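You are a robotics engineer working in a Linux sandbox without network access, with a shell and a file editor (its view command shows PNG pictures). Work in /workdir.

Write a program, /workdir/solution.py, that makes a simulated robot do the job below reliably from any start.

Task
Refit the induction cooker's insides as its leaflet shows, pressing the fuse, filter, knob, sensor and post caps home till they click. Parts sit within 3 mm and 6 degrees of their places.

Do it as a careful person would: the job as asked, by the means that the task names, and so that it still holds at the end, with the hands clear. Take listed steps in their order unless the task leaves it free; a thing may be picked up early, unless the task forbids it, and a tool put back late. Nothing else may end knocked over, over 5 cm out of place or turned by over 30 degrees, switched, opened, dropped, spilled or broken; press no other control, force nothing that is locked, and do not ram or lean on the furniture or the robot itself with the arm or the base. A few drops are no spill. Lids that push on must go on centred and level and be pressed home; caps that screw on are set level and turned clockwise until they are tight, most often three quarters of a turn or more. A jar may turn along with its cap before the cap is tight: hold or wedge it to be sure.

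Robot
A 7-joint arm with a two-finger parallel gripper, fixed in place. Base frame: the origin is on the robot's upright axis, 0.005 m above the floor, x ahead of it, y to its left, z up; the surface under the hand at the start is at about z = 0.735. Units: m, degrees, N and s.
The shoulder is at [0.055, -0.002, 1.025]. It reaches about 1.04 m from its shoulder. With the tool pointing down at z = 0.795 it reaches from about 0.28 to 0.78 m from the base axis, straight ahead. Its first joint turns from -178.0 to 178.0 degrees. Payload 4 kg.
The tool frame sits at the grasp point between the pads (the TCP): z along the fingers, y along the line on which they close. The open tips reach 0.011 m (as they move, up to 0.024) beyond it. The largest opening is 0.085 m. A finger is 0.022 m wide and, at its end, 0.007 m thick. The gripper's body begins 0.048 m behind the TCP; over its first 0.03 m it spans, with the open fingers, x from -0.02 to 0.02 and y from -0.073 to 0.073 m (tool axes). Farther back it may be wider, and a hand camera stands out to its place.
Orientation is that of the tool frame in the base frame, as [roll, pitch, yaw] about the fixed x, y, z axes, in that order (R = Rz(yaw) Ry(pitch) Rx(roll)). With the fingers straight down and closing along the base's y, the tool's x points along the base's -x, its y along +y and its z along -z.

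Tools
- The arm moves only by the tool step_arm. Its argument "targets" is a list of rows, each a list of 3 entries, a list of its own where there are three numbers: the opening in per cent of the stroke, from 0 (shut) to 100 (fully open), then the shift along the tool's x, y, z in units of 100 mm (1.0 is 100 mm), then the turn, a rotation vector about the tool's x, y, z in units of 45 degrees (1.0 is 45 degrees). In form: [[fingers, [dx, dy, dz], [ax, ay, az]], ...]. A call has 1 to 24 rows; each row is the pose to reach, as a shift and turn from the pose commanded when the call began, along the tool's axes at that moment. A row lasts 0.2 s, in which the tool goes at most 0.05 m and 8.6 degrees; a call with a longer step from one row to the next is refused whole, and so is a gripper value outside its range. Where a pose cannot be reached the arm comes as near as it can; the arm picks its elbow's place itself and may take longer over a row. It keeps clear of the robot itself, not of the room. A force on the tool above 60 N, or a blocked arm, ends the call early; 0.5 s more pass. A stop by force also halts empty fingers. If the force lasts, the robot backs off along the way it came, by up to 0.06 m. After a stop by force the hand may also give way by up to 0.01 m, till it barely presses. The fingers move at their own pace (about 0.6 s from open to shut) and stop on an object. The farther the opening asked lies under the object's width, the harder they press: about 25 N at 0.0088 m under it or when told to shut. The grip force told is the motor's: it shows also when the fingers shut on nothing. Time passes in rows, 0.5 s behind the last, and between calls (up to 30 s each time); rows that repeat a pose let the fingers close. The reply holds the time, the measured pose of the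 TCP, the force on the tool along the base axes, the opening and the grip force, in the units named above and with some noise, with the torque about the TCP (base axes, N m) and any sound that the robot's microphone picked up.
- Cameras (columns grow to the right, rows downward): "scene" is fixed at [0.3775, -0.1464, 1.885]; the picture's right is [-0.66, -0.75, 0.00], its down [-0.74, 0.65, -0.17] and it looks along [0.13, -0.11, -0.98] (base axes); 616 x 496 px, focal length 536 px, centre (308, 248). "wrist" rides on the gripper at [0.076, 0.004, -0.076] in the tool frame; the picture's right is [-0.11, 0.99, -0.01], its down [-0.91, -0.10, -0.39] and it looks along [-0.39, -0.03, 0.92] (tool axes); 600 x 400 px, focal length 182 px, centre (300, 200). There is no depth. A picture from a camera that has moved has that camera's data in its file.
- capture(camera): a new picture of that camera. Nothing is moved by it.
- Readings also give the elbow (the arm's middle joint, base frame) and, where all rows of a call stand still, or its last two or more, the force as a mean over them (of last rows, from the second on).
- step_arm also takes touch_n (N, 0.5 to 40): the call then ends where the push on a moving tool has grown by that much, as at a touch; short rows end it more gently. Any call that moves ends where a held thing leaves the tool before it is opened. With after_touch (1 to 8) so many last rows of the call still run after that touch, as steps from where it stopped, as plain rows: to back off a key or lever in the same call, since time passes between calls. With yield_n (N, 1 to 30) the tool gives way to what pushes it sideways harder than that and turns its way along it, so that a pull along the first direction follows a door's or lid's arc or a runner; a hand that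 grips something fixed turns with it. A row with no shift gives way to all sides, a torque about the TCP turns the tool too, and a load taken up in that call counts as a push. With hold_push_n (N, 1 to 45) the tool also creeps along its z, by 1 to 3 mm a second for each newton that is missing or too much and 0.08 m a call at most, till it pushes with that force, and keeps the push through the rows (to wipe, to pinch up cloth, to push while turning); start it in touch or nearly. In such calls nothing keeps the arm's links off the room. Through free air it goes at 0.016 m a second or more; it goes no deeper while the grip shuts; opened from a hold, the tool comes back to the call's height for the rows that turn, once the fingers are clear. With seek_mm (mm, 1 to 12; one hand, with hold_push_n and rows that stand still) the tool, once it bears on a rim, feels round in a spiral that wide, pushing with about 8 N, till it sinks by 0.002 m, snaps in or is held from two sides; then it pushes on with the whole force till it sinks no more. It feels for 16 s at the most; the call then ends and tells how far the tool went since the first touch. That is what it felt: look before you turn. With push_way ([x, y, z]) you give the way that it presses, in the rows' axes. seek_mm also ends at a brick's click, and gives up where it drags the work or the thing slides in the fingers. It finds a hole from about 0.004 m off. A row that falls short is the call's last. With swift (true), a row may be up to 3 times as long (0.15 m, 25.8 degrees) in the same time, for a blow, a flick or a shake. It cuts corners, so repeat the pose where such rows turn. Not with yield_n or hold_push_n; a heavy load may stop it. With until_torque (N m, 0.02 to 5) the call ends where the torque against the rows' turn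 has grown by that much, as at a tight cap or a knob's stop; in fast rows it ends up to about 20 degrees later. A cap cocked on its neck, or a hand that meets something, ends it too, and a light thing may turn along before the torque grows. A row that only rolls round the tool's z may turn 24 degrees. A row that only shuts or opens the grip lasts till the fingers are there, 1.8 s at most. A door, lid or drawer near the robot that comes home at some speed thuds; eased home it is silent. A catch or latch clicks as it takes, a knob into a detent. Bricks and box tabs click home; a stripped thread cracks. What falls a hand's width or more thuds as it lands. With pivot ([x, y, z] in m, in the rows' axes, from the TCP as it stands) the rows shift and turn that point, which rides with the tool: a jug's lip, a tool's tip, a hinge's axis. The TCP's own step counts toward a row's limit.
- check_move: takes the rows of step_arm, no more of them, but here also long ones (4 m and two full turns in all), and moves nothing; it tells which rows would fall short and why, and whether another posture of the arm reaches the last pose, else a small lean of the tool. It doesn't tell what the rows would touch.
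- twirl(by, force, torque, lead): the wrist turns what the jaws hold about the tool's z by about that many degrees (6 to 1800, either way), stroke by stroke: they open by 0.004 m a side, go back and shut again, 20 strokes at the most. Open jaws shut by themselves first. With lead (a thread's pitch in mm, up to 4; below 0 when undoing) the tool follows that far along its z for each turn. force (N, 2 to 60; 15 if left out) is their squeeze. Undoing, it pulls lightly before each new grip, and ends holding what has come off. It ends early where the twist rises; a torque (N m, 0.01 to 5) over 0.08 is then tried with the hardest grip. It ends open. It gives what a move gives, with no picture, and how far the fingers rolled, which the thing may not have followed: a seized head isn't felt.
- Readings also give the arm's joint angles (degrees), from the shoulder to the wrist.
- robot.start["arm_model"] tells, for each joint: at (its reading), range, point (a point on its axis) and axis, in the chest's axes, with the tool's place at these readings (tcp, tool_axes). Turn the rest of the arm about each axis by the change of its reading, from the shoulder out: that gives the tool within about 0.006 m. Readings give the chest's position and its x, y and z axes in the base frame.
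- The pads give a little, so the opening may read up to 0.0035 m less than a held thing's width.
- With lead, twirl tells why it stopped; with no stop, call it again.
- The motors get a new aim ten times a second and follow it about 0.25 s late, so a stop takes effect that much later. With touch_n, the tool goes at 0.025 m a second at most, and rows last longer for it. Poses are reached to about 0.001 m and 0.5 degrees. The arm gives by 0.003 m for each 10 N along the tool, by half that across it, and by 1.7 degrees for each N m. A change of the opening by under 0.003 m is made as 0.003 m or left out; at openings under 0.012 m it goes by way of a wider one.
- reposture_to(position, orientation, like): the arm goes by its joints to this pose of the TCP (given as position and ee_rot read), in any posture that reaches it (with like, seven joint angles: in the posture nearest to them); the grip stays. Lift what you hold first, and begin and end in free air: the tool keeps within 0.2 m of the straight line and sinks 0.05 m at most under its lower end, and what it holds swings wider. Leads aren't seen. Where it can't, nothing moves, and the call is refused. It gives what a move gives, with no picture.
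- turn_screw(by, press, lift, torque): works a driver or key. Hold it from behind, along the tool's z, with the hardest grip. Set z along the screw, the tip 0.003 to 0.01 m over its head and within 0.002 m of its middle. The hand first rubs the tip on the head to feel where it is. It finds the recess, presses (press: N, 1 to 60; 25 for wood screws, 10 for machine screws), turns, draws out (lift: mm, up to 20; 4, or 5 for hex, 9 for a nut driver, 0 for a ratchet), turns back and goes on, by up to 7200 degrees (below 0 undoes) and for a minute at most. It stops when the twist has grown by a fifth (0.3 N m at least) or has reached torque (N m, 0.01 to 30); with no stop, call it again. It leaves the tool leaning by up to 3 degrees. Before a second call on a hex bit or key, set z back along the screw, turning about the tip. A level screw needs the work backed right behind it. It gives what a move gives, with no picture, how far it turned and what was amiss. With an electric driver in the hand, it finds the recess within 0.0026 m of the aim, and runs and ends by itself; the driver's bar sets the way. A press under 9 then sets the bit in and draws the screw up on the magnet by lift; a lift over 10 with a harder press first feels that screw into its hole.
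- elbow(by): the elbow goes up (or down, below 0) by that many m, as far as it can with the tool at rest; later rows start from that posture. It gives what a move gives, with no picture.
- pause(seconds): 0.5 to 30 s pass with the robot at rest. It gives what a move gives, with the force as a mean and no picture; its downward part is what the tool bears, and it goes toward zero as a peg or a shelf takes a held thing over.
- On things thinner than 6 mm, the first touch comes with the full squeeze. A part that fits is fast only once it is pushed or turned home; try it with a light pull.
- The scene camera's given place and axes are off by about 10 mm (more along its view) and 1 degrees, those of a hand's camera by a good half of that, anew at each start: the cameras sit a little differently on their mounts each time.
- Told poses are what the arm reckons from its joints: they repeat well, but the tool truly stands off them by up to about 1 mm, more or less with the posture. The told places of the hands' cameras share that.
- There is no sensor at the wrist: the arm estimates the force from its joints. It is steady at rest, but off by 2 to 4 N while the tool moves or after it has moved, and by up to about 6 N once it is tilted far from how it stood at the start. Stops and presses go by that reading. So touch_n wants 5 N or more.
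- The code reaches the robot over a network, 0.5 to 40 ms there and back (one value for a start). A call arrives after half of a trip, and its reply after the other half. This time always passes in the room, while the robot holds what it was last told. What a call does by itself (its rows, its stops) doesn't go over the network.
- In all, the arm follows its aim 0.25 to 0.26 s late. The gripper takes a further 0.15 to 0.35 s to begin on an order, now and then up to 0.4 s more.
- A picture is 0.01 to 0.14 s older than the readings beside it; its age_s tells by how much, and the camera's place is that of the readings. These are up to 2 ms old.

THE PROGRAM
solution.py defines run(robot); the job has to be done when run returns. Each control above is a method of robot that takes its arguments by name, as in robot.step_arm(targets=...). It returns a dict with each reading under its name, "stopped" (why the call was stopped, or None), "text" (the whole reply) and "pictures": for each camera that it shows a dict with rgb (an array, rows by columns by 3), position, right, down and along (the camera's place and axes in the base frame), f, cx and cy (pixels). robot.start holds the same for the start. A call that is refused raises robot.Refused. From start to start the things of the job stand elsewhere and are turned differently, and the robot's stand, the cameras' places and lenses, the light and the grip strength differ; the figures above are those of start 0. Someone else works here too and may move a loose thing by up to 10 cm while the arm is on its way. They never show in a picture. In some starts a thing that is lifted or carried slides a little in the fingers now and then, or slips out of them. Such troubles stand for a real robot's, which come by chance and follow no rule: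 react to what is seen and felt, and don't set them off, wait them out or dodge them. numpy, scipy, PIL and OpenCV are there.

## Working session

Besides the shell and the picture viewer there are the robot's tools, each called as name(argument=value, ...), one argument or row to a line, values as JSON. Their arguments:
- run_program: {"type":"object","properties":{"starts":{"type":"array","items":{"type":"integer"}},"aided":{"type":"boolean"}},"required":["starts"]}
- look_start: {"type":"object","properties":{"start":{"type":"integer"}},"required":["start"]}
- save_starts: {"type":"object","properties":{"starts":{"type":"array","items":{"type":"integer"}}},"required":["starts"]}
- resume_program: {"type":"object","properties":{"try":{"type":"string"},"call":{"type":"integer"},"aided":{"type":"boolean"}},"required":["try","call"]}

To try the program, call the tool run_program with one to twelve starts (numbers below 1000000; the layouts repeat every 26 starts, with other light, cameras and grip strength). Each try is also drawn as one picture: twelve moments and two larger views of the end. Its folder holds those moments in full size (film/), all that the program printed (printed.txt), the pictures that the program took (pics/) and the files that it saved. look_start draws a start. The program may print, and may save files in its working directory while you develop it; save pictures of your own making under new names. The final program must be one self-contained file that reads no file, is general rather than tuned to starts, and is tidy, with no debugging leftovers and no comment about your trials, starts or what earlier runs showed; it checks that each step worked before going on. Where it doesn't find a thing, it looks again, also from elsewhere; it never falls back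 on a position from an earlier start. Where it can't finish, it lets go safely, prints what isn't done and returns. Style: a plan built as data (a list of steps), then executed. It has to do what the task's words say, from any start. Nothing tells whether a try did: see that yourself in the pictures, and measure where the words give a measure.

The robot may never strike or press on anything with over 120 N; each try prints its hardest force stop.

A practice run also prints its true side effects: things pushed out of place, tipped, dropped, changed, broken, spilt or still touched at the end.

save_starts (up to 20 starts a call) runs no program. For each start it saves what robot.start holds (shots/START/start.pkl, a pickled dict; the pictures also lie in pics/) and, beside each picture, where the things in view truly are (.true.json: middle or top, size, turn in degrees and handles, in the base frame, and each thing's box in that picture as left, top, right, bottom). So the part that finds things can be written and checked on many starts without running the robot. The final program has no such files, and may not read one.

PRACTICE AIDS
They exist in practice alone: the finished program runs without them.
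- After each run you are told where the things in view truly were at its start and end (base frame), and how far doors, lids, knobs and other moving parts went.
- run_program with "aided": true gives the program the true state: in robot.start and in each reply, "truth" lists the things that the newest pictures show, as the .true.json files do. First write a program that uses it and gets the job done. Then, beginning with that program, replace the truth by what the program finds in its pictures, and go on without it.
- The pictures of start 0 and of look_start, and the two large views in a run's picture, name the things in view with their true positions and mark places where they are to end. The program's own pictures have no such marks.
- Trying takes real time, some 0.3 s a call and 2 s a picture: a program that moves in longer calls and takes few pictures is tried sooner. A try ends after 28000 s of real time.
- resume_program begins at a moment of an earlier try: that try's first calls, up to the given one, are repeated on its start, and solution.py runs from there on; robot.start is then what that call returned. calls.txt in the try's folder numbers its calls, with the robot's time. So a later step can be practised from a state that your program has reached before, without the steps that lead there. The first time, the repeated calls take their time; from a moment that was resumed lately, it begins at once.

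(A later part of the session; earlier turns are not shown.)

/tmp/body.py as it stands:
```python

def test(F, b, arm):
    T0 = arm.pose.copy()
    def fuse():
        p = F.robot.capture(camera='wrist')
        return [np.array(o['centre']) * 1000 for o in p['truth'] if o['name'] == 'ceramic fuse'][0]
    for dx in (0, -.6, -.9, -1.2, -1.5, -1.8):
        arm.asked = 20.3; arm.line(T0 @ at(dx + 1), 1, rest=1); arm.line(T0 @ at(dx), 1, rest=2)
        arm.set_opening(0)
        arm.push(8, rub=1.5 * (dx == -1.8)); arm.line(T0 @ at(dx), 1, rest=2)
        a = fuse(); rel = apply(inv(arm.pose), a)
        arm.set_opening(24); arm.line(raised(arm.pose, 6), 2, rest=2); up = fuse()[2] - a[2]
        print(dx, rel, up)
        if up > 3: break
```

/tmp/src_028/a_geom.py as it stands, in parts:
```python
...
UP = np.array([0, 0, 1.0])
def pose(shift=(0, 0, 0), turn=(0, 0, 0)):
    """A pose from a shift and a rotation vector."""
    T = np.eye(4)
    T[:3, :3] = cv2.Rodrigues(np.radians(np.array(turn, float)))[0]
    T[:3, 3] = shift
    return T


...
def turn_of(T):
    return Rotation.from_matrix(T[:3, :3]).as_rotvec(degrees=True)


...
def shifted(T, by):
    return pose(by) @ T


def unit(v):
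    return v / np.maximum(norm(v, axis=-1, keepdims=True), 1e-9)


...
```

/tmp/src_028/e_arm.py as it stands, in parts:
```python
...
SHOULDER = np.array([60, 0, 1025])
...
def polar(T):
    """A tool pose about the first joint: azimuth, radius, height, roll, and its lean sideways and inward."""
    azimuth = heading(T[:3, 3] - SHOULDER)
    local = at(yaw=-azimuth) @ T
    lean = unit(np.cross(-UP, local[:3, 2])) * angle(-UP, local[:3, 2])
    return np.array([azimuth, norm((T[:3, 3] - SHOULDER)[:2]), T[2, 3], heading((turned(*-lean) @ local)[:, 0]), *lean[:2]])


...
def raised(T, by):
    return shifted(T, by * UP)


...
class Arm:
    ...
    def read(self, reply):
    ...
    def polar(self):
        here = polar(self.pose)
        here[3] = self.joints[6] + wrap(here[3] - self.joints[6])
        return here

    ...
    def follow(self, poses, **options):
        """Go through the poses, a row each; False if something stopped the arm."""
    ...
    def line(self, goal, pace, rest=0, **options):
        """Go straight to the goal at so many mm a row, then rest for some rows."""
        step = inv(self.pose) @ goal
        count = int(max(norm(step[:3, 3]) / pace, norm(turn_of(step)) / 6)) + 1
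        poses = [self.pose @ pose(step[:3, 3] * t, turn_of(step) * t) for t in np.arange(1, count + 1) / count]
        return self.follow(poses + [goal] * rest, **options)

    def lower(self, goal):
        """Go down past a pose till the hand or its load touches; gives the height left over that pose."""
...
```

```bash
cd /workdir && grep -B22 -A32 'TROUBLE the post cap does not sit' runs/029_start36/log.txt | cut -c1-220
```

```text
[519 64] held 0.019 0.432 0.491 0.511 16.400 (array([ 0.52, -0.1 , -0.77]), 0)
[519 64] cooker [ 0.03 -0.1   0.11] 0.011 0.586
[522 64]    >> step_arm {'touch_n': 8} stopped in row 14:  {}
[523 64] lowered [0.23 0.07 2.1 ] 1.600
[527 64] cooker [-0.07  0.2  -0.13] -0.030 0.578
[527 64] seated [0.02 0.08 1.79] 2.708 0.834 0.588 0.570
[527 65] pressing 26.528
[532 65]    >> step_arm {'touch_n': 8} stopped in row 13:  {}
[533 65] lowered [ 0.3  -0.26  1.99] -0.100
[534 65] pressed 16 [ 1.7  -1.46  0.89] [-4.8  4.5 16.1]
[535 65] pressed 26 [ 1.6  -1.46  0.69] [-7.8  7.4 26.6]
[536 65] pressed 33 [ 1.5  -1.26  0.59] [-7.4  6.8 33.1]
[537 65]    >> step_arm {'hold_push_n': 39} stopped in row 7: the arm was blocked; the commanded pose is now the measured one {}
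[537 65] pressed 39 [ 2.4  -1.66  1.89] [0.4 0.2 2. ]
[538 65]    >> step_arm {'hold_push_n': 45} None {'heard': 'snap'}
[538 65] pressed 45 [ 10.9   -6.96 -17.81] [ 4.9 -5.7 16.6]
[542 65] cooker [-1.48  0.6  -0.16] -0.417 0.320
[542 65] seated [ 0.04 -0.   -0.02] 1.293 0.416 0.213 0.148
[546 65] cooker [-1.16  0.96 -0.21] -0.497 0.314
[546 65] seated [ 0.01 -0.05 -0.  ] 1.237 0.289 0.190 0.094
[549 65] cooker [-1.77  0.21 -0.61] -0.211 0.311
[549 66] seated [-0.03 -0.03  0.01] 1.421 0.461 0.201 0.123
[549 66] TROUBLE the post cap does not sit in its place
[553 66] cooker [-1.03  0.9  -0.22] -0.543 0.315
[553 66] seated [ 0.01 -0.07 -0.01] 1.247 0.292 0.186 0.080
[556 66] cooker [-1.76  0.46 -0.39] -0.302 0.320
[556 66] seated [-0.04 -0.09  0.03] 2.183 0.452 0.186 0.154
[566 68] inspect [1.27 0.84 0.53] [-6.96  5.61 -0.28] [0. 0. 1.] (array([-0.49,  0.17,  0.33]), 0)
[566 72] hold 66.509 24 ((np.float64(16.589256435126845), np.float64(26.589256435126845), 24), array([ -38.57,  735.99,  814.8 , -159.43,    8.43,  -22.47]))
[570 72] track [ 640.59 -460.31  792.67] 0.728
[573 72] track [ 640.63 -460.28  792.67] 0.710
[576 72] track [ 640.94 -460.56  792.68] 0.445
[577 72] width 16.400 16.589
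[582 72] TROUBLE the part could not be lifted
[587 72] cooker [-1.54  1.05 -0.26] -0.300 0.335
[587 72] seated [-0.01  0.    0.  ] 4.310 0.408 0.384 0.123
[590 72] cooker [-1.45 -0.47 -0.93] 0.519 0.329
[590 72] seated [-0.04 -0.03  0.02] 1.812 0.525 0.211 0.159
[590 72] ===== post cap
[594 73] inspect [1.55 0.91 0.64] [-0.24 -1.41 -0.  ] [-0. -0.  1.] (array([-0.47,  0.64, -0.36]), 0)
[594 74] hold 30.377 24 ((np.float64(16.589256435126845), np.float64(26.589256435126845), 12), array([-78.96, 730.53, 763.86,  -2.04,  -0.43, -11.99]))
[598 74] track [ 200.46 -720.57  742.36] 0.738
[601 74] track [ 200.5  -720.66  742.36] 0.713
[604 74] track [ 200.48 -720.81  742.35] 0.493
[605 74] width 16.800 16.589
[612 74] held 1.052 0.150 0.400 0.479 16.800 (array([ 0.48, -0.2 , -0.55]), 0)
[612 74] cooker [ 0.01  1.02 -1.36] 0.509 0.292
[612 75] seek cooker [0.72 0.54] [-4.34  1.97  0.24]
[615 75] held -0.407 0.048 0.348 0.479 16.800 (array([ 0.45, -0.58, -1.25]), 0)
[615 75] cooker [ 0.08 -0.02  0.45] -0.015 0.551
[618 75] held -0.194 0.679 0.456 0.479 16.800 (array([ 0.8 , -0.38, -0.78]), 0)
[618 75] cooker [ 0.1  -0.16 -0.17] 0.042 0.524
[621 75]    >> step_arm {'touch_n': 8} stopped in row 14:  {}
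[622 75] lowered [-0.17 -0.13  1.88] 1.400
[626 76] cooker [-0.21 -0.27  0.19] -0.006 0.542
```

```bash
cd /workdir && grep -c 'blocked' runs/0[12]*/log.txt | grep -v ':0'; grep -h 'blocked' runs/0[12]*/log.txt | cut -c1-150 | head -20; cat > dev/pr.py <<'E'
import sys,re,numpy as np
np.set_printoptions(precision=1,suppress=True,linewidth=200)
rows=[]
for d in sys.argv[1:]:
    J={int(l.split()[0]):l for l in open(d+'/joints.txt')}
    for blk in open(d+'/log.txt').read().split('=====')[1:]:
        name=blk.split('\n')[0].strip()
        P=re.findall(r'\[(\d+) \d+\] pressed (\d+) \[(.*?)\] \[(.*?)\]',blk)
        if not P: continue
        cost=re.findall(r'pressing ([\d.]+)',blk)[0]
        c=int(P[0][0]); pos=np.array(eval(J[c][J[c].rindex('['):]))*1000; r=np.hypot(pos[0]-60,pos[1]); u=np.array([pos[0]-60,pos[1]])/r
        rows.append((r,d[-2:],name,cost,' '.join('%s:%.1f/%.0f'%(f,np.array(a.split(),float)[:2]@u,np.array(b.split(),float)[:2]@u) for _,f,a,b in P)))
for r in sorted(rows): print('%.0f'%r[0],*r[1:])
E
python3 dev/pr.py runs/029_*; sed -n '/^53[0-9] /p' runs/029_start36/joints.txt
```

```text
runs/029_start36/log.txt:1
[537 65]    >> step_arm {'hold_push_n': 39} stopped in row 7: the arm was blocked; the commanded pose is now the measured one {}
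406 33 knob 10.679 16:0.8/-5 26:0.8/-5 33:0.5/-5
414 26 knob 9.666 16:0.7/-4 26:0.9/-6 33:0.6/-6
437 33 post cap 7.012 16:0.1/-3 26:0.1/-6 33:-0.5/-7
440 35 fuse 14.150 16:2.1/-1
452 26 post cap 6.716 16:0.9/-4 26:0.9/-6 33:0.0/-8
454 37 knob 9.187 16:0.7/-2 26:0.8/-5 33:0.7/-5 39:0.6/-9
455 29 knob 10.671 16:0.7/-2 26:0.8/-5
459 35 post cap 8.051 16:0.6/-3
460 34 knob 9.670 16:0.7/-3 26:0.4/-5
464 38 knob 9.233 16:0.5/-4 26:0.6/-6 33:0.2/-7
484 38 post cap 6.457 16:-0.7/-7
488 35 post cap 8.506 16:0.2/-4
488 33 filter 7.024 16:0.7/-4 26:0.7/-6 33:0.1/-8
490 29 post cap 7.224 16:-0.2/-4 26:-0.2/-6 33:-0.8/-6
496 30 knob 9.610 16:1.6/-3 26:1.3/-7
497 34 post cap 6.382 16:0.8/-2
500 39 knob 10.549 16:-0.1/-4 26:-0.2/-5 33:-0.6/-6
501 26 filter 7.139 16:-0.4/-6
513 31 post cap 7.205 16:0.3/-2 26:0.4/-5 33:-0.1/-6
515 28 knob 10.679 16:0.2/-4 26:0.1/-6 33:-0.4/-7
521 30 post cap 6.681 16:-0.3/-7
528 31 filter 5.256 16:0.4/-5 26:0.3/-7 33:0.1/-8
529 37 filter 6.761 16:0.7/-4 26:0.7/-6 33:0.1/-6
530 39 post cap 7.453 16:0.4/-5
532 31 knob 7.998 16:1.2/-4 26:1.1/-6 33:1.1/-7 39:0.6/-9
533 29 filter 7.209 16:-0.3/-6
547 35 filter 6.898 16:1.1/-4
549 26 heat sensor 5.049 16:0.5/-7 26:0.6/-8 33:0.1/-9
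549 34 filter 7.111 16:0.5/-4 26:0.5/-7 33:-0.4/-7
550 38 filter 6.728 16:1.0/-4 26:0.9/-6 33:0.2/-8
550 28 post cap 7.400 16:-0.1/-4
554 33 post cap 8.640 16:0.9/-4 26:0.7/-6 33:0.5/-6
556 37 heat sensor 5.061 16:1.1/-4 26:1.0/-7 33:1.0/-8 39:0.5/-9
556 36 knob 9.777 16:0.8/-4 26:0.9/-8 33:0.1/-8
559 33 post cap 8.161 16:-0.5/-5 26:-0.5/-7 33:-0.7/-8
565 37 post cap 9.235 16:0.6/-8
578 38 heat sensor 5.704 16:0.5/-5 26:0.6/-7 33:0.3/-8
578 29 heat sensor 5.090 16:1.0/-3 26:1.4/-7 33:1.1/-7
579 31 post cap 8.517 16:0.4/-5 26:0.3/-6 33:0.1/-7
579 39 filter 7.022 16:0.2/-4 26:0.3/-8 33:-0.3/-9
579 26 post cap 6.927 16:0.4/-4 26:0.1/-8
581 30 filter 6.858 16:0.7/-5 26:0.8/-8 33:0.0/-9
584 26 post cap 7.227 16:0.2/-8 26:-0.4/-9
584 35 post cap 6.685 16:1.2/-3
589 38 post cap 7.643 16:0.1/-6
594 28 filter 7.193 16:0.5/-7 26:0.3/-8 33:-0.1/-10
601 36 post cap 7.121 16:0.3/-5 26:0.5/-8 33:-0.1/-10
602 29 post cap 8.901 16:1.1/-6 26:1.8/-8 33:1.2/-10
611 29 post cap 8.721 16:0.2/-7 26:-0.1/-9
618 26 fuse 14.514 16:0.6/-7 26:1.0/-10 33:0.9/-10 39:0.8/-11 45:0.5/-11 45:0.5/-9 16:-1.9/-5 26:-1.8/-9 33:-1.5/-9 39:-1.4/-11 45:-1.5/-10 45:-1.6/-7 16:-6.5/-6 26:-6.6/-9 33:-6.6/-9 39:-6.8/-9 45:-6.9/-9 45:-7.1/-8
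627 34 post cap 7.289 16:0.6/-3 26:0.3/-7
628 34 post cap 7.247 16:0.5/-2
629 38 post cap 7.396 16:-0.0/-6
632 30 post cap 8.087 16:0.6/-7
638 29 fuse 16.059 16:0.9/-3 26:1.3/-5
639 39 post cap 8.980 16:0.6/-5 26:0.6/-7
649 39 post cap 8.802 16:0.6/-3
659 30 post cap 7.277 16:0.3/-7
661 28 post cap 8.885 16:0.2/-4 26:0.1/-8
670 28 post cap 8.837 16:0.4/-6 26:0.0/-7
681 36 post cap 10.933 16:0.7/-6 26:0.7/-7 33:0.4/-8
685 31 post cap 11.548 16:0.6/-5 26:0.5/-8 33:0.0/-6 39:-0.5/-7
700 36 heat sensor 11.167 16:2.0/-5 26:1.1/-9
754 36 post cap 26.528 16:2.2/-7 26:2.2/-11 33:2.0/-10 39:2.9/0 45:12.9/7
530 step_arm [-40.6, 60.0, 0.7, 49.7, -7.9, 53.4, 22.5] [0.6493, -0.467, 0.8348]
531 pause [-40.6, 60.0, 0.7, 49.7, -7.9, 53.4, 22.5] [0.6493, -0.4671, 0.8353]
532 step_arm [-40.6, 60.5, 0.7, 49.9, -7.9, 52.8, 22.6] [0.6496, -0.4672, 0.8285]
533 pause [-40.6, 60.5, 0.7, 49.9, -7.9, 52.8, 22.6] [0.6496, -0.4672, 0.8285]
534 step_arm [-40.5, 60.8, 0.8, 49.4, -7.8, 52.8, 22.5] [0.651, -0.4684, 0.8274]
535 step_arm [-40.6, 60.6, 0.7, 50.1, -7.9, 52.0, 22.7] [0.6509, -0.4684, 0.8272]
536 step_arm [-40.5, 60.3, 0.6, 51.0, -7.9, 51.0, 22.7] [0.6508, -0.4682, 0.8271]
537 step_arm [-40.6, 59.8, 0.5, 52.0, -7.9, 49.8, 22.8] [0.6517, -0.4686, 0.8284]
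538 step_arm [-40.6, 61.5, 0.2, 52.5, -8.1, 45.8, 23.4] [0.6602, -0.4739, 0.8087]
539 step_arm [-40.6, 60.6, 0.4, 52.4, -7.9, 48.7, 22.9] [0.6515, -0.4686, 0.8161]
```

```bash
cd /workdir && sed -n '/===== fuse/,/===== filter/p' runs/029_start26/log.txt | cut -c1-160; sed -n '/===== fuse/,/===== filter/p' runs/023_start26/log.txt | grep -i 'lowered\|rubbed\|snap\|held' | head -8 | cut -c1-160
```

```text
[107 50] ===== fuse
[112 50] inspect [1.41 0.79 0.61] [-2.24  1.45 -4.51] [0. 0. 1.] 
[112 53] hold 118.877 14 ((np.float64(10.340496336213727), np.float64(20.340496336213725), 30), array([ -5.11, 724.15, 771.77,  87.42,  29.18, -11.79]))
[115 53] track [786.17 -58.82 749.91] 0.774
[118 53] track [786.28 -59.39 748.29] 0.738
[121 53] track [786.16 -59.77 747.39] 0.746
[122 53] width 10.500 10.340
[130 53] held -1.471 2.924 0.443 0.526 10.500 (array([-1.23, -0.02,  2.42]), 9)
[130 53] cooker [ 0.5  -1.06 -0.84] 0.040 0.641
[133 53] held -1.747 1.931 0.431 0.526 10.500 (array([-0.82,  0.1 ,  1.3 ]), 9)
[133 53] cooker [-0.18  0.25  0.04] -0.015 0.657
[136 53]    >> step_arm {'touch_n': 8} stopped in row 13:  {}
[137 53] lowered [-0.11 -0.31  3.1 ] -1.300
[138 53] rubbed [-0.01 -0.41  2.6 ] [-3.7  3.3 14.5]
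[143 53] cooker [0.11 0.01 0.03] 0.031 0.628
[143 53] seated [ 0.07 -0.44  0.69] 3.577 0.835 0.625 0.582
[143 54] pressing 14.514
[149 54]    >> step_arm {'touch_n': 8} stopped in row 9:  {}
[150 54] lowered [ 0.28 -0.1   4.95] 2.500
[151 54] pressed 16 [ 0.58 -0.3   4.45] [-5.9  4.  15.8]
[152 54] pressed 26 [ 0.98 -0.4   4.15] [-8.   6.3 25.8]
[153 54] pressed 33 [ 0.98 -0.3   4.15] [-7.6  6.5 32.7]
[154 54] pressed 39 [ 0.98 -0.2   4.05] [-9.   6.9 39.6]
[155 54] pressed 45 [1.28 0.5  3.15] [-7.1  8.1 44.5]
[156 54] pressed 45 [1.28 0.6  3.15] [-6.7  6.7 45.2]
[161 54]    >> step_arm {'touch_n': 8} stopped in row 7:  {}
[162 54] lowered [-1.92  1.1   4.05] 0.700
[164 54] pressed 16 [-1.72  0.9   3.75] [-3.9  3.6 15.4]
[165 54] pressed 26 [-1.62  0.9   3.55] [-6.   6.4 26.3]
[166 54] pressed 33 [-1.32  0.8   3.55] [-6.2  7.2 32.8]
[167 54] pressed 39 [-1.12  0.8   3.45] [-7.4  7.6 39.8]
[168 54] pressed 45 [-1.12  1.    3.25] [-6.7  6.9 44.5]
[169 54] pressed 45 [-1.22  1.1   3.15] [-5.5  4.9 45.2]
[174 54]    >> step_arm {'touch_n': 8} stopped in row 5:  {}
[175 54] lowered [-5.02  4.1   3.75] 0.200
[177 54] pressed 16 [-5.02  4.2   3.55] [-4.2  4.6 16.2]
[178 54] pressed 26 [-5.22  4.1   3.35] [-7.1  5.8 25.7]
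[179 54] pressed 33 [-5.22  4.1   3.15] [-6.8  5.9 32.1]
[180 54] pressed 39 [-5.32  4.3   3.05] [-6.5  6.3 38.7]
[181 54] pressed 45 [-5.42  4.4   2.95] [-6.2  6.7 45.1]
[182 54] pressed 45 [-5.52  4.5   2.95] [-5.   5.9 44.7]
[184 54]    >> step_arm {} None {'heard': 'snap'}
[187 54] cooker [ 0.14 -0.08  0.66] -0.099 0.582
[187 54] seated [ 0.26 -0.28  0.03] 2.188 0.491 0.585 0.539
[191 54] cooker [-0.23 -0.34 -0.1 ] 0.022 0.660
[191 54] seated [ 0.14 -0.48 -0.07] 2.596 0.830 0.694 0.637
[191 54] ===== filter
[152 50] held -0.541 0.317 0.528 0.540 10.500 (array([-0.18,  0.74, -1.03]), 17)
[155 50] held -0.936 2.897 0.518 0.540 10.500 (array([0.1 , 0.2 , 0.14]), 17)
[159 51] lowered [0.41 0.06 4.64] -0.400
[160 51]    >> step_arm {'hold_push_n': 14} None {'heard': 'snap'}
[160 51] rubbed [ 0.51 -0.14  0.84] [-7.5  4.2 14.9]
```

```bash
cd /workdir && cat > dev/fu.py <<'E'
import sys,re
for d in sys.argv[1:]:
    try: t=open(d+'/log.txt').read()
    except: continue
    for blk in t.split('=====')[1:]:
        if blk.split('\n')[0].strip()!='fuse': continue
        out=[]
        for l in blk.split('\n'):
            if m:=re.search(r'width ([\d.]+) ([\d.]+)',l): out.append('w'+m[2][:5])
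            if m:=re.search(r'(lowered|rubbed) \[(.*?)\]',l): out.append(m[1][0]+'%.1f'%float(m[2].split()[2]))
            if m:=re.search(r'pressed (\d+) \[(.*?)\]',l): out.append('p'+m[1])
            if 'snap' in l: out.append('SNAP')
            if 'TROUBLE' in l: out.append('T')
        print(d[5:],' '.join(out)[:200])
E
python3 dev/fu.py runs/01[4-9]_* runs/020_* runs/029_*
```

```text
016_start10 w9.597 l5.0 r5.0 l5.0 r4.7 l4.6 SNAP r0.4
016_start13 w9.109 l5.0 SNAP r0.8
016_start2 w9.250 l5.2 r4.5 l5.1 r3.7 l2.6 p16 SNAP p26
016_start24 w9.715 l4.5 SNAP r1.6
016_start5 w9.817 l4.9 SNAP r0.7
017_start0 w10.33 l4.4 SNAP r1.0
017_start1 w10.38 l5.3 r3.6 l3.3 SNAP p16
017_start13 T T T T T T T T T T T T
017_start3 w9.253 SNAP l0.5
017_start4 w10.11 l4.0 SNAP r0.8
017_start6 w9.955 l4.6 SNAP r2.0
017_start7 w9.538 l4.2 SNAP r0.7
017_start8 w10.38 l4.9 SNAP r0.4
018_start1 w10.38 T w10.38 T T T T T T w10.38 l4.9 SNAP r-0.0
018_start13 w9.116 l4.4 SNAP r0.1
018_start14 w9.288 l3.9 SNAP r0.5
018_start15 w10.07 SNAP l0.4
018_start16 w9.385 SNAP l2.7 r0.7
018_start4 w10.10 l3.2 SNAP r-0.5
018_start9 w10.14 l3.2 SNAP r0.4
019_start17 w9.511 T T T T T T T T T T T T
019_start18 w10.09 l2.9 SNAP r0.7
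019_start19 w9.107 l4.2 SNAP r-0.1
019_start22 w9.882 l2.9 SNAP r0.3
020_start25 w8.925 l4.3 SNAP r1.1
020_start32 w9.937 SNAP l2.3
020_start43 w9.486 SNAP l2.8 r0.8
020_start44 w10.17 l2.5 r2.1 l5.6 p16 SNAP p26
020_start46 w9.926 l5.0 SNAP r0.8
020_start47 w9.865 l3.4 SNAP r0.2
020_start48 w9.881 l4.6 r3.8 l3.0 SNAP p16
029_start26 w10.34 l3.1 r2.6 l5.0 p16 p26 p33 p39 p45 p45 l4.0 p16 p26 p33 p39 p45 p45 l3.8 p16 p26 p33 p39 p45 p45 SNAP
029_start28 w9.269 l3.5 SNAP r0.7
029_start29 w9.259 l4.3 r3.7 l4.5 p16 SNAP p26
029_start30 w10.05 SNAP l0.9
029_start31 w9.795 SNAP l0.1
029_start33 w9.524 l2.8 SNAP r-0.1
029_start34 w10.35 l5.3 r4.4 l5.9 r4.9 l5.6 SNAP r0.7
029_start35 w10.17 l4.8 r3.7 l4.2 SNAP p16
029_start36 w9.594 l5.0 r4.5 l5.1 r4.6 l5.1 SNAP r0.7
029_start37 w9.088 l4.3 SNAP r0.3
029_start38 w10.28 l4.6 SNAP r0.7
029_start39 w9.178 l3.9 SNAP r0.3
```

```bash
cd /workdir && awk '$1>=146 && $1<=186' runs/029_start26/joints.txt; cat dev/show.py | head -20; cat dev/mk.py
```

```text
146 step_arm [-46.4, 52.5, -2.9, 63.0, 2.9, 64.4, -87.6] [0.4955, -0.4383, 0.8372]
147 step_arm [-47.2, 55.2, -4.1, 64.9, 3.8, 60.1, -88.1] [0.4945, -0.4373, 0.7994]
148 pause [-47.2, 55.1, -4.1, 64.9, 3.8, 60.1, -88.1] [0.4947, -0.4373, 0.7998]
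149 step_arm [-47.1, 55.5, -4.0, 64.8, 3.7, 59.8, -88.0] [0.4953, -0.4378, 0.796]
150 pause [-47.1, 55.5, -4.0, 64.8, 3.7, 59.8, -88.1] [0.4953, -0.4378, 0.796]
151 step_arm [-46.8, 55.6, -3.6, 64.8, 3.7, 59.6, -88.3] [0.4956, -0.438, 0.7955]
152 step_arm [-46.6, 55.5, -3.4, 65.1, 3.8, 59.2, -88.4] [0.496, -0.4381, 0.7952]
153 step_arm [-46.5, 55.2, -3.3, 65.7, 3.8, 58.5, -88.5] [0.496, -0.438, 0.7952]
154 step_arm [-46.3, 55.1, -3.1, 66.0, 3.9, 58.1, -88.7] [0.496, -0.4379, 0.7951]
155 step_arm [-46.2, 55.0, -3.0, 66.5, 3.8, 57.4, -88.8] [0.4963, -0.4372, 0.7942]
156 step_arm [-46.1, 54.8, -2.9, 66.9, 3.8, 57.0, -88.9] [0.4963, -0.4371, 0.7942]
157 step_arm [-46.1, 54.8, -2.9, 66.9, 3.8, 57.0, -88.9] [0.4963, -0.4371, 0.7942]
158 step_arm [-46.7, 54.7, -3.2, 66.7, 3.1, 58.1, -87.8] [0.4935, -0.4348, 0.7952]
159 step_arm [-46.8, 55.4, -3.0, 64.9, 2.9, 60.2, -88.0] [0.4923, -0.4375, 0.7962]
160 pause [-46.7, 55.3, -3.0, 65.1, 2.8, 60.0, -88.1] [0.4926, -0.4362, 0.7961]
161 step_arm [-46.7, 55.6, -2.9, 64.8, 2.9, 60.2, -87.6] [0.4935, -0.437, 0.7951]
162 pause [-46.7, 55.4, -2.9, 65.2, 2.9, 59.8, -87.6] [0.4931, -0.4366, 0.7951]
163 step_arm [-46.4, 55.5, -2.6, 65.1, 2.8, 59.8, -87.7] [0.4934, -0.4368, 0.7948]
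164 step_arm [-46.5, 55.1, -2.7, 65.9, 2.7, 58.7, -87.6] [0.4933, -0.4368, 0.7948]
165 step_arm [-46.4, 55.0, -2.5, 66.3, 2.8, 58.2, -87.8] [0.4934, -0.4368, 0.7946]
166 step_arm [-46.3, 54.8, -2.4, 66.8, 2.8, 57.5, -87.9] [0.4937, -0.4369, 0.7946]
167 step_arm [-46.1, 54.6, -2.2, 67.2, 2.8, 57.0, -88.0] [0.4939, -0.4369, 0.7945]
168 step_arm [-46.0, 54.4, -2.0, 67.7, 2.8, 56.4, -88.1] [0.4939, -0.4367, 0.7943]
169 step_arm [-45.9, 54.2, -2.0, 68.3, 2.8, 55.7, -88.1] [0.4938, -0.4366, 0.7942]
170 step_arm [-45.9, 54.2, -2.0, 68.3, 2.8, 55.8, -88.1] [0.4938, -0.4366, 0.7942]
171 step_arm [-46.5, 54.3, -2.3, 67.7, 2.1, 57.0, -87.1] [0.4924, -0.4355, 0.7951]
172 step_arm [-46.2, 55.5, -1.9, 64.9, 2.0, 60.9, -87.5] [0.4903, -0.4335, 0.7951]
173 pause [-46.2, 55.5, -1.9, 64.8, 2.0, 60.9, -87.5] [0.4904, -0.4336, 0.7951]
174 step_arm [-46.2, 55.3, -1.9, 65.4, 2.0, 60.1, -87.1] [0.4903, -0.4338, 0.795]
175 pause [-46.2, 55.2, -2.0, 65.7, 2.0, 59.9, -87.0] [0.49, -0.4336, 0.7948]
176 step_arm [-46.0, 55.1, -1.7, 66.0, 2.0, 59.5, -87.1] [0.49, -0.4335, 0.7946]
177 step_arm [-46.1, 55.1, -1.7, 66.0, 1.8, 59.4, -87.0] [0.49, -0.4335, 0.7946]
178 step_arm [-45.9, 54.9, -1.5, 66.5, 1.9, 58.8, -87.3] [0.4898, -0.4336, 0.7944]
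179 step_arm [-45.8, 54.6, -1.4, 67.2, 1.9, 58.0, -87.3] [0.4898, -0.4336, 0.7942]
180 step_arm [-45.7, 54.3, -1.3, 67.9, 1.9, 57.2, -87.3] [0.4897, -0.4334, 0.7941]
181 step_arm [-45.7, 54.1, -1.2, 68.5, 1.9, 56.4, -87.4] [0.4896, -0.4333, 0.794]
182 step_arm [-45.6, 53.9, -1.2, 68.8, 1.9, 56.0, -87.4] [0.4895, -0.4332, 0.794]
183 step_arm [-45.6, 53.8, -1.1, 69.2, 1.9, 55.6, -87.4] [0.4895, -0.4331, 0.7939]
184 step_arm [-46.1, 54.6, -1.3, 68.2, 1.2, 58.2, -86.5] [0.483, -0.4276, 0.7892]
185 step_arm [-46.1, 54.6, -1.4, 68.2, 1.2, 58.3, -86.4] [0.4829, -0.4274, 0.7895]
186 pause [-46.1, 54.6, -1.4, 68.2, 1.2, 58.3, -86.4] [0.4829, -0.4274, 0.7895]
exec(open('/workdir/dev/common.py').read())
# show.py run first last [cols] [scale]
S=[s for s in load_shots(sys.argv[1]) if int(sys.argv[2])<=s['call']<=int(sys.argv[3])];ims=[];sc=float(sys.argv[5]) if len(sys.argv)>5 else 1
for s in S:
    im=cv2.imread(s['file']);im=cv2.resize(im[::-1,::-1] if s['camera']=='wrist' else im,(int(600*sc),int(400*sc)),interpolation=cv2.INTER_AREA if sc<=1 else cv2.INTER_CUBIC);cv2.putText(im,str(s['call']),(5,15),0,.5,(0,255,255));ims.append(im)
sheet(ims,int(sys.argv[4]) if len(sys.argv)>4 else 3)
exec(open('/workdir/dev/common.py').read())
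# mk.py run call body.py : a solution that restores the fitter's state of that shot and runs test(F, b, arm)
s=[s for s in load_shots(sys.argv[1]) if s['call']<=int(sys.argv[2])];sc=[x for x in s if x['camera']=='scene'][-1];w=[x for x in s if x['camera']=='wrist'][-1];a=load_shots(sys.argv[1]);sc=[x for x in a if x['camera']=='scene'][-1]
first=next(x for x in a if x['loose'])
blob=pickle.dumps((s[-1],sc,w,first))
open('solution.py','w').write(''.join(open(f).read() for f in sorted(glob.glob('src/*.py'))+['dev/hooks.py',sys.argv[3]])+'''
def _run(robot):
    s, sc, w, first = pickle.loads(%r); F = Fitter(robot); b = F.bench
    for c, x in ((F.scene, sc), (F.wrist, w)): c.lens[:], c.tones[:] = x['lens'], x['tones']
    b.cooker, b.loose, b.fixtures, held = ([Body(KINDS[n], T, k) for n, T, k in s[key]] for key in ('cooker', 'loose', 'fixtures', 'held'))
    b.table, b.scale = s['table'], b.cooker[0].scale
    for n, T, k in first['loose'] + first['cooker'] + first['fixtures']: b.mark_ground(Body(KINDS[n], T, k))
    if held: F.held = held[0]; F.hold = Hold(inv(F.held.pose), F.arm.opening, F.arm.opening + 10, 0); F.arm.asked = 0
    F.step = PLAN[min(len(b.cooker) - 1, 14)]
    test(F, b, F.arm)
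'''%blob)
```

```bash
cd /workdir && cat > dev/pr2.py <<'E'
import sys,re,numpy as np
np.set_printoptions(precision=1,suppress=True,linewidth=200)
rows={}
for d in sys.argv[1:]:
    J={int(l.split()[0]):np.array(eval(l[l.rindex('['):]))*1000 for l in open(d+'/joints.txt')}
    P=[(int(c),f) for c,f in re.findall(r'\[(\d+) \d+\] pressed (\d+)',open(d+'/log.txt').read())]
    for c,f in P:
        if not any(c+1==k for k,_ in P):
            r=np.hypot(J[c][0]-60,J[c][1]); u=(J[c][:2]-(60,0))/r
            rows.setdefault(f,[]).append((r,(J[c+1]-J[c])[2],(J[c+1]-J[c])[:2]@u))
for f in sorted(rows): print(f,' '.join('%.0f:%.0f/%.0f'%x for x in sorted(rows[f])))
E
python3 dev/pr2.py runs/029_*; sed -n 150,160p runs/029_start26/calls.txt | cut -c1-250
```

```text
16 440:22/-2 459:23/-0 484:21/1 488:22/-0 497:23/-0 501:21/-1 521:21/1 530:20/-0 533:21/0 547:20/-1 550:22/-0 565:20/0 584:21/0 589:20/-0 628:20/-0 629:19/-0 632:19/-0 649:18/-1 659:18/0
26 456:17/-1 460:18/-1 496:16/-2 579:14/-1 584:13/-1 611:10/-1 626:13/-1 639:11/-2 639:10/-1 661:11/-1 669:10/-2 699:8/-1
33 406:16/-2 414:16/-2 437:14/-2 451:14/-1 464:13/-2 488:13/-2 490:12/-1 500:11/-3 512:11/-2 514:12/-1 528:11/-2 528:10/-2 548:12/-2 549:10/-3 549:11/-1 554:9/-2 556:11/-2 559:9/-2 578:8/-3 578:8/-2 578:8/-3 579:7/-3 580:9/-2 593:8/-3 600:8/-3 602:7/-3 680:1/-4
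39 453:10/-2 531:6/-3 555:4/-3 684:0/-2
45 610:-0/-0 615:0/0 618:0/0 765:7/-10
150 273.4 s pause
151 275.3 s step_arm
152 277.3 s step_arm
153 279.2 s step_arm
154 281.1 s step_arm
155 283.1 s step_arm
156 285.0 s step_arm
157 286.3 s step_arm
158 288.3 s step_arm
159 289.0 s step_arm
160 290.0 s pause
```

```bash
cd /workdir && export OMP_NUM_THREADS=1 && cat > /tmp/body.py <<'E'
def test(F, b, arm):
    arm.asked = 0
    start = arm.pose.copy(); u = unit((start[:3,3]-SHOULDER)*(1,1,0)); v=np.cross(UP,u); R=np.c_[u,v,UP]
    def back():
        tot=np.zeros(3)
        for k in range(8):
            g=raised(start,9); tot+=(g-arm.pose)[:3,3]
            arm.line(g,5); print('  back',(arm.pose-start)[:3,3]@R, arm.force@R, tot@R)
            if norm((arm.pose-g)[:3,3])<1: break
    back()
    for tilt in (0.3,0.45):
        arm.lower(start); print('tilt',tilt,'unloaded',arm.unloaded@R, arm.force@R)
        for f in (16,26,33,39,45):
            way=unit(-UP-tilt*u)
            arm.follow([arm.pose]*7,hold_push_n=f,push_way=(way@arm.pose[:3,:3]).tolist())
            print(f,(arm.pose-start)[:3,3]@R,arm.force@R,turn_of(arm.pose@inv(start))@R,arm.clicked,arm.stopped)
            if arm.stopped: break
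        arm.line(raised(arm.pose,20),5)
        back()
E
python3 dev/mk.py runs/029_start36 533 /tmp/body.py
```

```text
(no output)
```

resume_program(
  try="029_start36",
  call=533,
)

```text
start 36: the program ran to its end; ended at 815 s after 19 calls; force stops 0; side effects: the hand isn't clear of wc base; picture: runs/030_start36/film.png
truly, at the start (base frame, m): cooker chassis middle [0.552, -0.47, 0.764], turned -157.0 degrees; power board middle [0.884, -0.257, 0.748], turned 140.0 degrees; heat sink middle [0.762, -0.077, 0.747], turned 161.0 degrees; cooling fan middle [0.664, -0.294, 0.743], turned -92.0 degrees; display board middle [0.6, -0.123, 0.744], turned -128.0 degrees; induction coil middle [0.369, -0.725, 0.743], turned 36.0 degrees; blue sleeve middle [0.344, -0.531, 0.748], turned -83.0 degrees; blue sleeve middle [0.23, -0.577, 0.748], turned 25.0 degrees; blue sleeve middle [0.247, -0.526, 0.748], turned -39.0 degrees; ceramic fuse middle [0.656, -0.171, 0.747], turned 7.0 degrees; mains filter middle [0.385, -0.319, 0.746], turned -140.0 degrees; red dial knob middle [0.612, -0.247, 0.742], turned 128.0 degrees; heat sensor middle [0.167, -0.702, 0.743], turned -146.0 degrees; green post cap middle [0.73, -0.168, 0.742], turned -69.0 degrees; green post cap middle [0.222, -0.506, 0.742], turned -115.0 degrees; green post cap middle [0.2, -0.72, 0.742], turned -105.0 degrees
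truly, at the end (base frame, m): cooker chassis middle [0.552, -0.47, 0.764], turned -157.0 degrees; power board middle [0.587, -0.551, 0.762], turned -157.0 degrees; heat sink middle [0.639, -0.546, 0.763], turned 23.0 degrees; cooling fan middle [0.589, -0.416, 0.751], turned -157.0 degrees; display board middle [0.506, -0.362, 0.758], turned -157.0 degrees; induction coil middle [0.551, -0.467, 0.789], turned -157.0 degrees; blue sleeve middle [0.646, -0.465, 0.766], turned -12.0 degrees; ceramic fuse middle [0.527, -0.559, 0.76], turned -157.0 degrees; mains filter middle [0.488, -0.459, 0.754], turned -157.0 degrees; red dial knob middle [0.464, -0.38, 0.765], turned 169.0 degrees; green post cap middle [0.73, -0.168, 0.742], turned -69.0 degrees; green post cap middle [0.2, -0.72, 0.742], turned -105.0 degrees; cooker leaflet middle [0.817, -0.621, 0.867], turned -125.0 degrees; fuse rest middle [0.655, -0.171, 0.741], turned -173.0 degrees
  back [ 0.58 -0.56  8.  ] [-1.87  0.43 -3.4 ] [0. 0. 9.]
  back [-0.3  -0.11  9.6 ] [-0.17  1.02 -3.6 ] [-0.58  0.56 10.  ]
tilt 0.3 unloaded [-0.15  1.16 -3.6 ] [ 0.49  0.51 -0.8 ]
16 [-0.83  0.24 -0.7 ] [-0.28 -0.61 15.5 ] [-0.02 -0.94 -0.09] False None
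26 [-1.03  0.33 -2.2 ] [-1.18 -2.85 26.9 ] [-0.04 -1.89 -0.09] True None
33 [-1.48  0.1  -1.5 ] [-4.63 -1.88  2.  ] [-0.05 -2.52 -0.06] True stopped in row 7: the arm was blocked; the commanded pose is now the measured one
  back [-0.22  0.59  9.1 ] [-0.53  0.35 -0.3 ] [ 1.06 -0.05 -7.6 ]
tilt 0.45 unloaded [-0.41  0.19  0.  ] [0.59 0.22 4.3 ]
16 [ 0.05  0.42 -1.6 ] [ 2.62 -0.09 13.8 ] [ 0.24 -1.18 -0.13] True None
26 [-0.78  0.66 -1.9 ] [ 5.59  0.35 25.3 ] [ 0.17 -2.24 -0.06] True None
33 [-1.61  0.26 -1.4 ] [-0.07 -0.56  0.3 ] [ 0.15 -3.19 -0.07] True stopped in row 7: the arm was blocked; the commanded pose is now the measured one
  back [ 0.09 -0.44  8.4 ] [-0.59 -0.22 -0.8 ] [ 1.28 -0.65 -9.1 ]
```

```bash
cd /workdir && export OMP_NUM_THREADS=1 && cat > /tmp/body.py <<'E'
def test(F, b, arm):
    arm.asked = 0
    start = arm.pose.copy(); u = unit((start[:3,3]-SHOULDER)*(1,1,0)); v=np.cross(UP,u); R=np.c_[u,v,UP]
    last=[None]; rd=arm.read
    def read(r): last[0]=r; rd(r)
    arm.read=read
    def back():
        tot=np.zeros(3)
        for k in range(8):
            g=raised(start,9); tot+=(g-arm.pose)[:3,3]
            arm.line(g,5)
            if norm((arm.pose-g)[:3,3])<1: break
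        print('  back',k,tot@R)
    back()
    for tilt,fs,n in ((0.3,(16,26),7),(0.3,(30,),7),(0.3,(16,33),20),(0.3,(16,45),7),(0.3,(16,45),20),(0.3,(16,26,33,39,45),3),(0.3,(16,26,33,39,45),1)):
        arm.lower(start); print('rows',n)
        for f in fs:
            way=unit(-UP-tilt*u)
            arm.follow([arm.pose]*n,hold_push_n=f,push_way=(way@arm.pose[:3,:3]).tolist())
            print(f,(arm.pose-start)[:3,3]@R,arm.force@R,(turn_of(arm.pose@inv(start))@R)[1:2],arm.clicked,str(arm.stopped)[:40])
            if arm.stopped:
                if f==45 and n==7: print(last[0]['text'][:700])
                break
        back()
E
python3 dev/mk.py runs/029_start36 533 /tmp/body.py
```

```text
(no output)
```

resume_program(
  try="029_start36",
  call=533,
)

```text
start 36: the program ran to its end; ended at 890 s after 70 calls; force stops 0; side effects: the hand isn't clear of wc base; picture: runs/031_start36/film.png
truly, at the start (base frame, m): cooker chassis middle [0.552, -0.47, 0.764], turned -157.0 degrees; power board middle [0.884, -0.257, 0.748], turned 140.0 degrees; heat sink middle [0.762, -0.077, 0.747], turned 161.0 degrees; cooling fan middle [0.664, -0.294, 0.743], turned -92.0 degrees; display board middle [0.6, -0.123, 0.744], turned -128.0 degrees; induction coil middle [0.369, -0.725, 0.743], turned 36.0 degrees; blue sleeve middle [0.344, -0.531, 0.748], turned -83.0 degrees; blue sleeve middle [0.23, -0.577, 0.748], turned 25.0 degrees; blue sleeve middle [0.247, -0.526, 0.748], turned -39.0 degrees; ceramic fuse middle [0.656, -0.171, 0.747], turned 7.0 degrees; mains filter middle [0.385, -0.319, 0.746], turned -140.0 degrees; red dial knob middle [0.612, -0.247, 0.742], turned 128.0 degrees; heat sensor middle [0.167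, -0.702, 0.743], turned -146.0 degrees; green post cap middle [0.73, -0.168, 0.742], turned -69.0 degrees; green post cap middle [0.222, -0.506, 0.742], turned -115.0 degrees; green post cap middle [0.2, -0.72, 0.742], turned -105.0 degrees
truly, at the end (base frame, m): cooker chassis middle [0.552, -0.47, 0.764], turned -157.0 degrees; power board middle [0.587, -0.551, 0.762], turned -157.0 degrees; heat sink middle [0.639, -0.546, 0.763], turned 23.0 degrees; cooling fan middle [0.589, -0.416, 0.751], turned -157.0 degrees; display board middle [0.506, -0.362, 0.758], turned -157.0 degrees; induction coil middle [0.551, -0.467, 0.789], turned -157.0 degrees; blue sleeve middle [0.646, -0.465, 0.766], turned -12.0 degrees; ceramic fuse middle [0.527, -0.559, 0.76], turned -157.0 degrees; mains filter middle [0.488, -0.459, 0.754], turned -157.0 degrees; red dial knob middle [0.465, -0.38, 0.765], turned 169.0 degrees; green post cap middle [0.73, -0.168, 0.742], turned -69.0 degrees; green post cap middle [0.2, -0.72, 0.742], turned -105.0 degrees; cooker leaflet middle [0.817, -0.621, 0.867], turned -125.0 degrees; fuse rest middle [0.655, -0.171, 0.741], turned -173.0 degrees
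  back 1 [-0.58  0.56 10.  ]
rows 7
16 [-0.83  0.24 -0.7 ] [-0.28 -0.61 15.5 ] [-0.94] False None
26 [-1.03  0.33 -2.2 ] [-1.18 -2.85 26.9 ] [-1.89] True None
  back 5 [ 9.21 -0.36 41.7 ]
rows 7
30 [-1.14 -0.01 -1.8 ] [ 2.02  0.19 27.7 ] [-2.15] True None
  back 3 [ 9.34  0.13 41.8 ]
rows 20
16 [-0.17 -0.26 -1.6 ] [-1.56  0.68 17.  ] [-0.89] True None
33 [-0.33 -0.39 -1.1 ] [-1.03  0.97  1.7 ] [-2.17] True stopped in row 20: the arm was blocked; 
  back 2 [-0.42  0.05 12.  ]
rows 7
16 [-0.59 -0.22 -1.7 ] [-1.32 -0.92 16.4 ] [-0.87] True None
45 [-1.06 -0.59 -1.  ] [-3.15  1.08  1.4 ] [-2.86] True stopped in row 7: the arm was blocked; t
time_s: 842.7
position: [0.6485, -0.467, 0.8276]
ee_rot: [179.0, -20.7, -21.8]
wrist_force: [-1.8, 2.8, 1.4]
mean force: [-2.72, 2.13, 36.08]
moment: [-0.31, -0.18, -0.13]
gripper_width: 0.0
finger_force: 43.7
joint angles: [-40.9, 58.5, 0.0, 55.6, -7.9, 46.3, 23.3]
elbow: [0.328, -0.239, 1.2452]
joints allow a turn about the tool's z of: [220.0, -180.0]
chest position: [-0.0001, 0.0002, 1.0249]
chest axes: [[1.0, 0.0, 0.0001], [0.0, 1.0, -0.0001], [-0.0001, 0.0001, 1.0]]
stops so far: 2
stopped in row 7: the arm was blocked; the commanded pose is now the measured one
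  back 1 [ 0.69  0.42 11.9 ]
rows 20
16 [-0.7   0.08 -1.7 ] [-1.01  0.47 17.5 ] [-1.14] True None
45 [-1.44 -0.12 -1.3 ] [0.13 0.48 2.  ] [-3.24] True stopped in row 20: the arm was blocked; 
  back 3 [ 0.79 -0.52 11.8 ]
rows 3
16 [-0.31 -0.25 -1.5 ] [-0.97 -1.03 12.5 ] [-1.19] True None
26 [-0.39 -0.31 -1.7 ] [-1.86 -0.71 23.5 ] [-1.94] True None
33 [-0.53 -0.29 -1.8 ] [-2.89  0.26 32.5 ] [-2.45] True None
39 [-1.09 -0.23 -1.  ] [-1.95  1.01  2.  ] [-2.98] True stopped in row 3: the arm was blocked; t
  back 1 [-0.02 -0.14 11.2 ]
rows 1
16 [-0.33 -0.39 -1.7 ] [-3.14 -0.7   7.6 ] [-0.41] True None
26 [-0.41 -0.45 -1.8 ] [-3.4   0.11 14.1 ] [-0.73] True None
33 [-0.61 -0.36 -1.9 ] [-3.67  0.92 18.8 ] [-1.23] True None
39 [-0.69 -0.42 -2.  ] [-4.43  0.44 24.2 ] [-1.45] True None
45 [-0.83 -0.4  -1.8 ] [-4.07  1.11 30.  ] [-1.98] True None
  back 3 [ 8.84  0.11 41.8 ]
```

```bash
cd /workdir && export OMP_NUM_THREADS=1 && sed -n '/===== knob/,/===== sleeve/p' runs/029_start33/log.txt | grep 'lowered' && cat > /tmp/body.py <<'E'
def test(F, b, arm):
    arm.asked = 0
    start = arm.pose.copy(); u = unit((start[:3,3]-SHOULDER)*(1,1,0)); v=np.cross(UP,u); R=np.c_[u,v,UP]
    print(polar(start))
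    def back():
        tot=np.zeros(3)
        for k in range(8):
            g=raised(start,9); tot+=(g-arm.pose)[:3,3]
            arm.line(g,5)
            if norm((arm.pose-g)[:3,3])<1: break
        print('  back',k,tot@R)
    back()
    for tilt in (0.2,0.35,0.5):
        arm.lower(start); print('tilt',tilt,arm.unloaded@R)
        for f in (16,33,45):
            way=unit(-UP-tilt*u)
            arm.follow([arm.pose]*7,hold_push_n=f,push_way=(way@arm.pose[:3,:3]).tolist())
            print(f,(arm.pose-start)[:3,3]@R,arm.force@R,(turn_of(arm.pose@inv(start))@R)[1:2],arm.clicked,str(arm.stopped)[:40])
        if tilt==0.35:
            for d in (3*u,-6*u,3*u,3*v,-6*v,3*v):
                arm.follow([shifted(arm.pose,d)]*7,hold_push_n=45,push_way=(way@arm.pose[:3,:3]).tolist())
                print('  side',d@R,(arm.pose-start)[:3,3]@R,arm.force@R)
        arm.line(shifted(arm.pose,-way*18),5)
        back()
E
c=$(sed -n '/===== knob/,/===== sleeve/p' runs/029_start33/log.txt | grep 'lowered' | tail -1 | sed 's/\[\([0-9]*\) .*/\1/'); echo $c; python3 dev/mk.py runs/029_start33 $c /tmp/body.py
```

```text
[288 53] lowered [0.19 0.24 1.41] 0.100
[299 54] lowered [-0.02 -0.55  1.47] -0.500
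299
```

resume_program(
  try="029_start33",
  call=299,
)

```text
start 33: the program ran to its end; ended at 503 s after 35 calls; force stops 0; side effects: the hand isn't clear of wc panel; picture: runs/032_start33/film.png
truly, at the start (base frame, m): cooker chassis middle [0.351, -0.427, 0.774], turned -144.0 degrees; power board middle [0.672, -0.292, 0.758], turned -128.0 degrees; heat sink middle [0.54, -0.159, 0.757], turned -118.0 degrees; cooling fan middle [0.564, -0.01, 0.753], turned 172.0 degrees; display board middle [0.424, -0.142, 0.754], turned -121.0 degrees; induction coil middle [0.282, -0.807, 0.753], turned -131.0 degrees; blue sleeve middle [0.194, -0.549, 0.758], turned -45.0 degrees; blue sleeve middle [0.541, -0.559, 0.758], turned 13.0 degrees; blue sleeve middle [0.147, -0.51, 0.758], turned -124.0 degrees; ceramic fuse middle [0.457, -0.251, 0.757], turned 66.0 degrees; mains filter middle [0.643, -0.15, 0.756], turned 9.0 degrees; red dial knob middle [0.341, -0.2, 0.752], turned -154.0 degrees; heat sensor middle [0.396, -0.649, 0.753], turned -103.0 degrees; green post cap middle [0.147, -0.587, 0.752], turned -135.0 degrees; green post cap middle [0.093, -0.645, 0.752], turned -75.0 degrees; green post cap middle [0.243, -0.556, 0.752], turned 134.0 degrees
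truly, at the end (base frame, m): cooker chassis middle [0.351, -0.427, 0.774], turned -144.0 degrees; power board middle [0.403, -0.497, 0.772], turned -144.0 degrees; heat sink middle [0.452, -0.48, 0.773], turned -144.0 degrees; cooling fan middle [0.375, -0.367, 0.761], turned 127.0 degrees; display board middle [0.282, -0.333, 0.768], turned -144.0 degrees; induction coil middle [0.282, -0.807, 0.753], turned -131.0 degrees; blue sleeve middle [0.194, -0.549, 0.758], turned -45.0 degrees; blue sleeve middle [0.541, -0.559, 0.758], turned 13.0 degrees; blue sleeve middle [0.147, -0.51, 0.758], turned -124.0 degrees; ceramic fuse middle [0.347, -0.518, 0.77], turned 36.0 degrees; mains filter middle [0.286, -0.432, 0.764], turned -144.0 degrees; red dial knob middle [0.246, -0.36, 0.775], turned -106.0 degrees; heat sensor middle [0.396, -0.649, 0.753], turned -103.0 degrees; green post cap middle [0.147, -0.587, 0.752], turned -135.0 degrees; green post cap middle [0.093, -0.645, 0.752], turned -75.0 degrees; green post cap middle [0.243, -0.556, 0.752], turned 134.0 degrees
[-62.68 405.52 807.6   99.08  -0.11   0.08]
  back 0 [0. 0. 9.]
tilt 0.2 [-0.46  2.15  1.3 ]
16 [ 0.08 -0.49 -0.5 ] [-1.96  0.79 16.8 ] [-0.33] False None
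33 [-0.37 -0.93 -1.9 ] [-4.41  1.49 36.1 ] [-0.81] True None
45 [-0.37 -0.93 -2.  ] [-5.67  0.79 47.2 ] [-1.02] True None
  back 1 [ 1.31  0.79 14.5 ]
tilt 0.35 [0.29 1.65 1.4 ]
16 [ 0.09 -0.05 -1.6 ] [-0.21  1.12 16.8 ] [-0.51] True None
33 [-0.13 -0.04 -1.7 ] [ 0.14  0.49 34.3 ] [-1.02] True None
45 [-0.49  0.14 -2.  ] [-1.07 -0.12 49.4 ] [-1.53] True None
  side [ 3. -0.  0.] [-0.27  0.14 -2.  ] [-3.76 -0.53 50.3 ]
  side [-6.  0.  0.] [-0.8   0.19 -1.9 ] [ 3.89  0.13 46.7 ]
  side [ 3. -0.  0.] [-0.49  0.14 -2.  ] [-0.76  0.28 48.8 ]
  side [0. 3. 0.] [-0.49  0.36 -2.  ] [-0.82 -4.86 48.8 ]
  side [-0. -6.  0.] [-0.58 -0.04 -2.  ] [-0.6   5.37 49.  ]
  side [0. 3. 0.] [-0.49  0.14 -2.  ] [-0.49  0.36 49.  ]
  back 1 [ 1.79  0.2  16.1 ]
tilt 0.5 [-0.53  0.5   0.8 ]
16 [ 0.13 -0.63 -1.7 ] [ 2.12  1.27 17.1 ] [-0.72] True None
33 [-0.5  -0.53 -1.8 ] [ 4.43  0.52 34.6 ] [-1.46] True None
45 [-0.81 -0.48 -1.9 ] [ 5.37 -0.07 47.5 ] [-2.07] True None
  back 2 [ 3.36  0.18 17.9 ]
```

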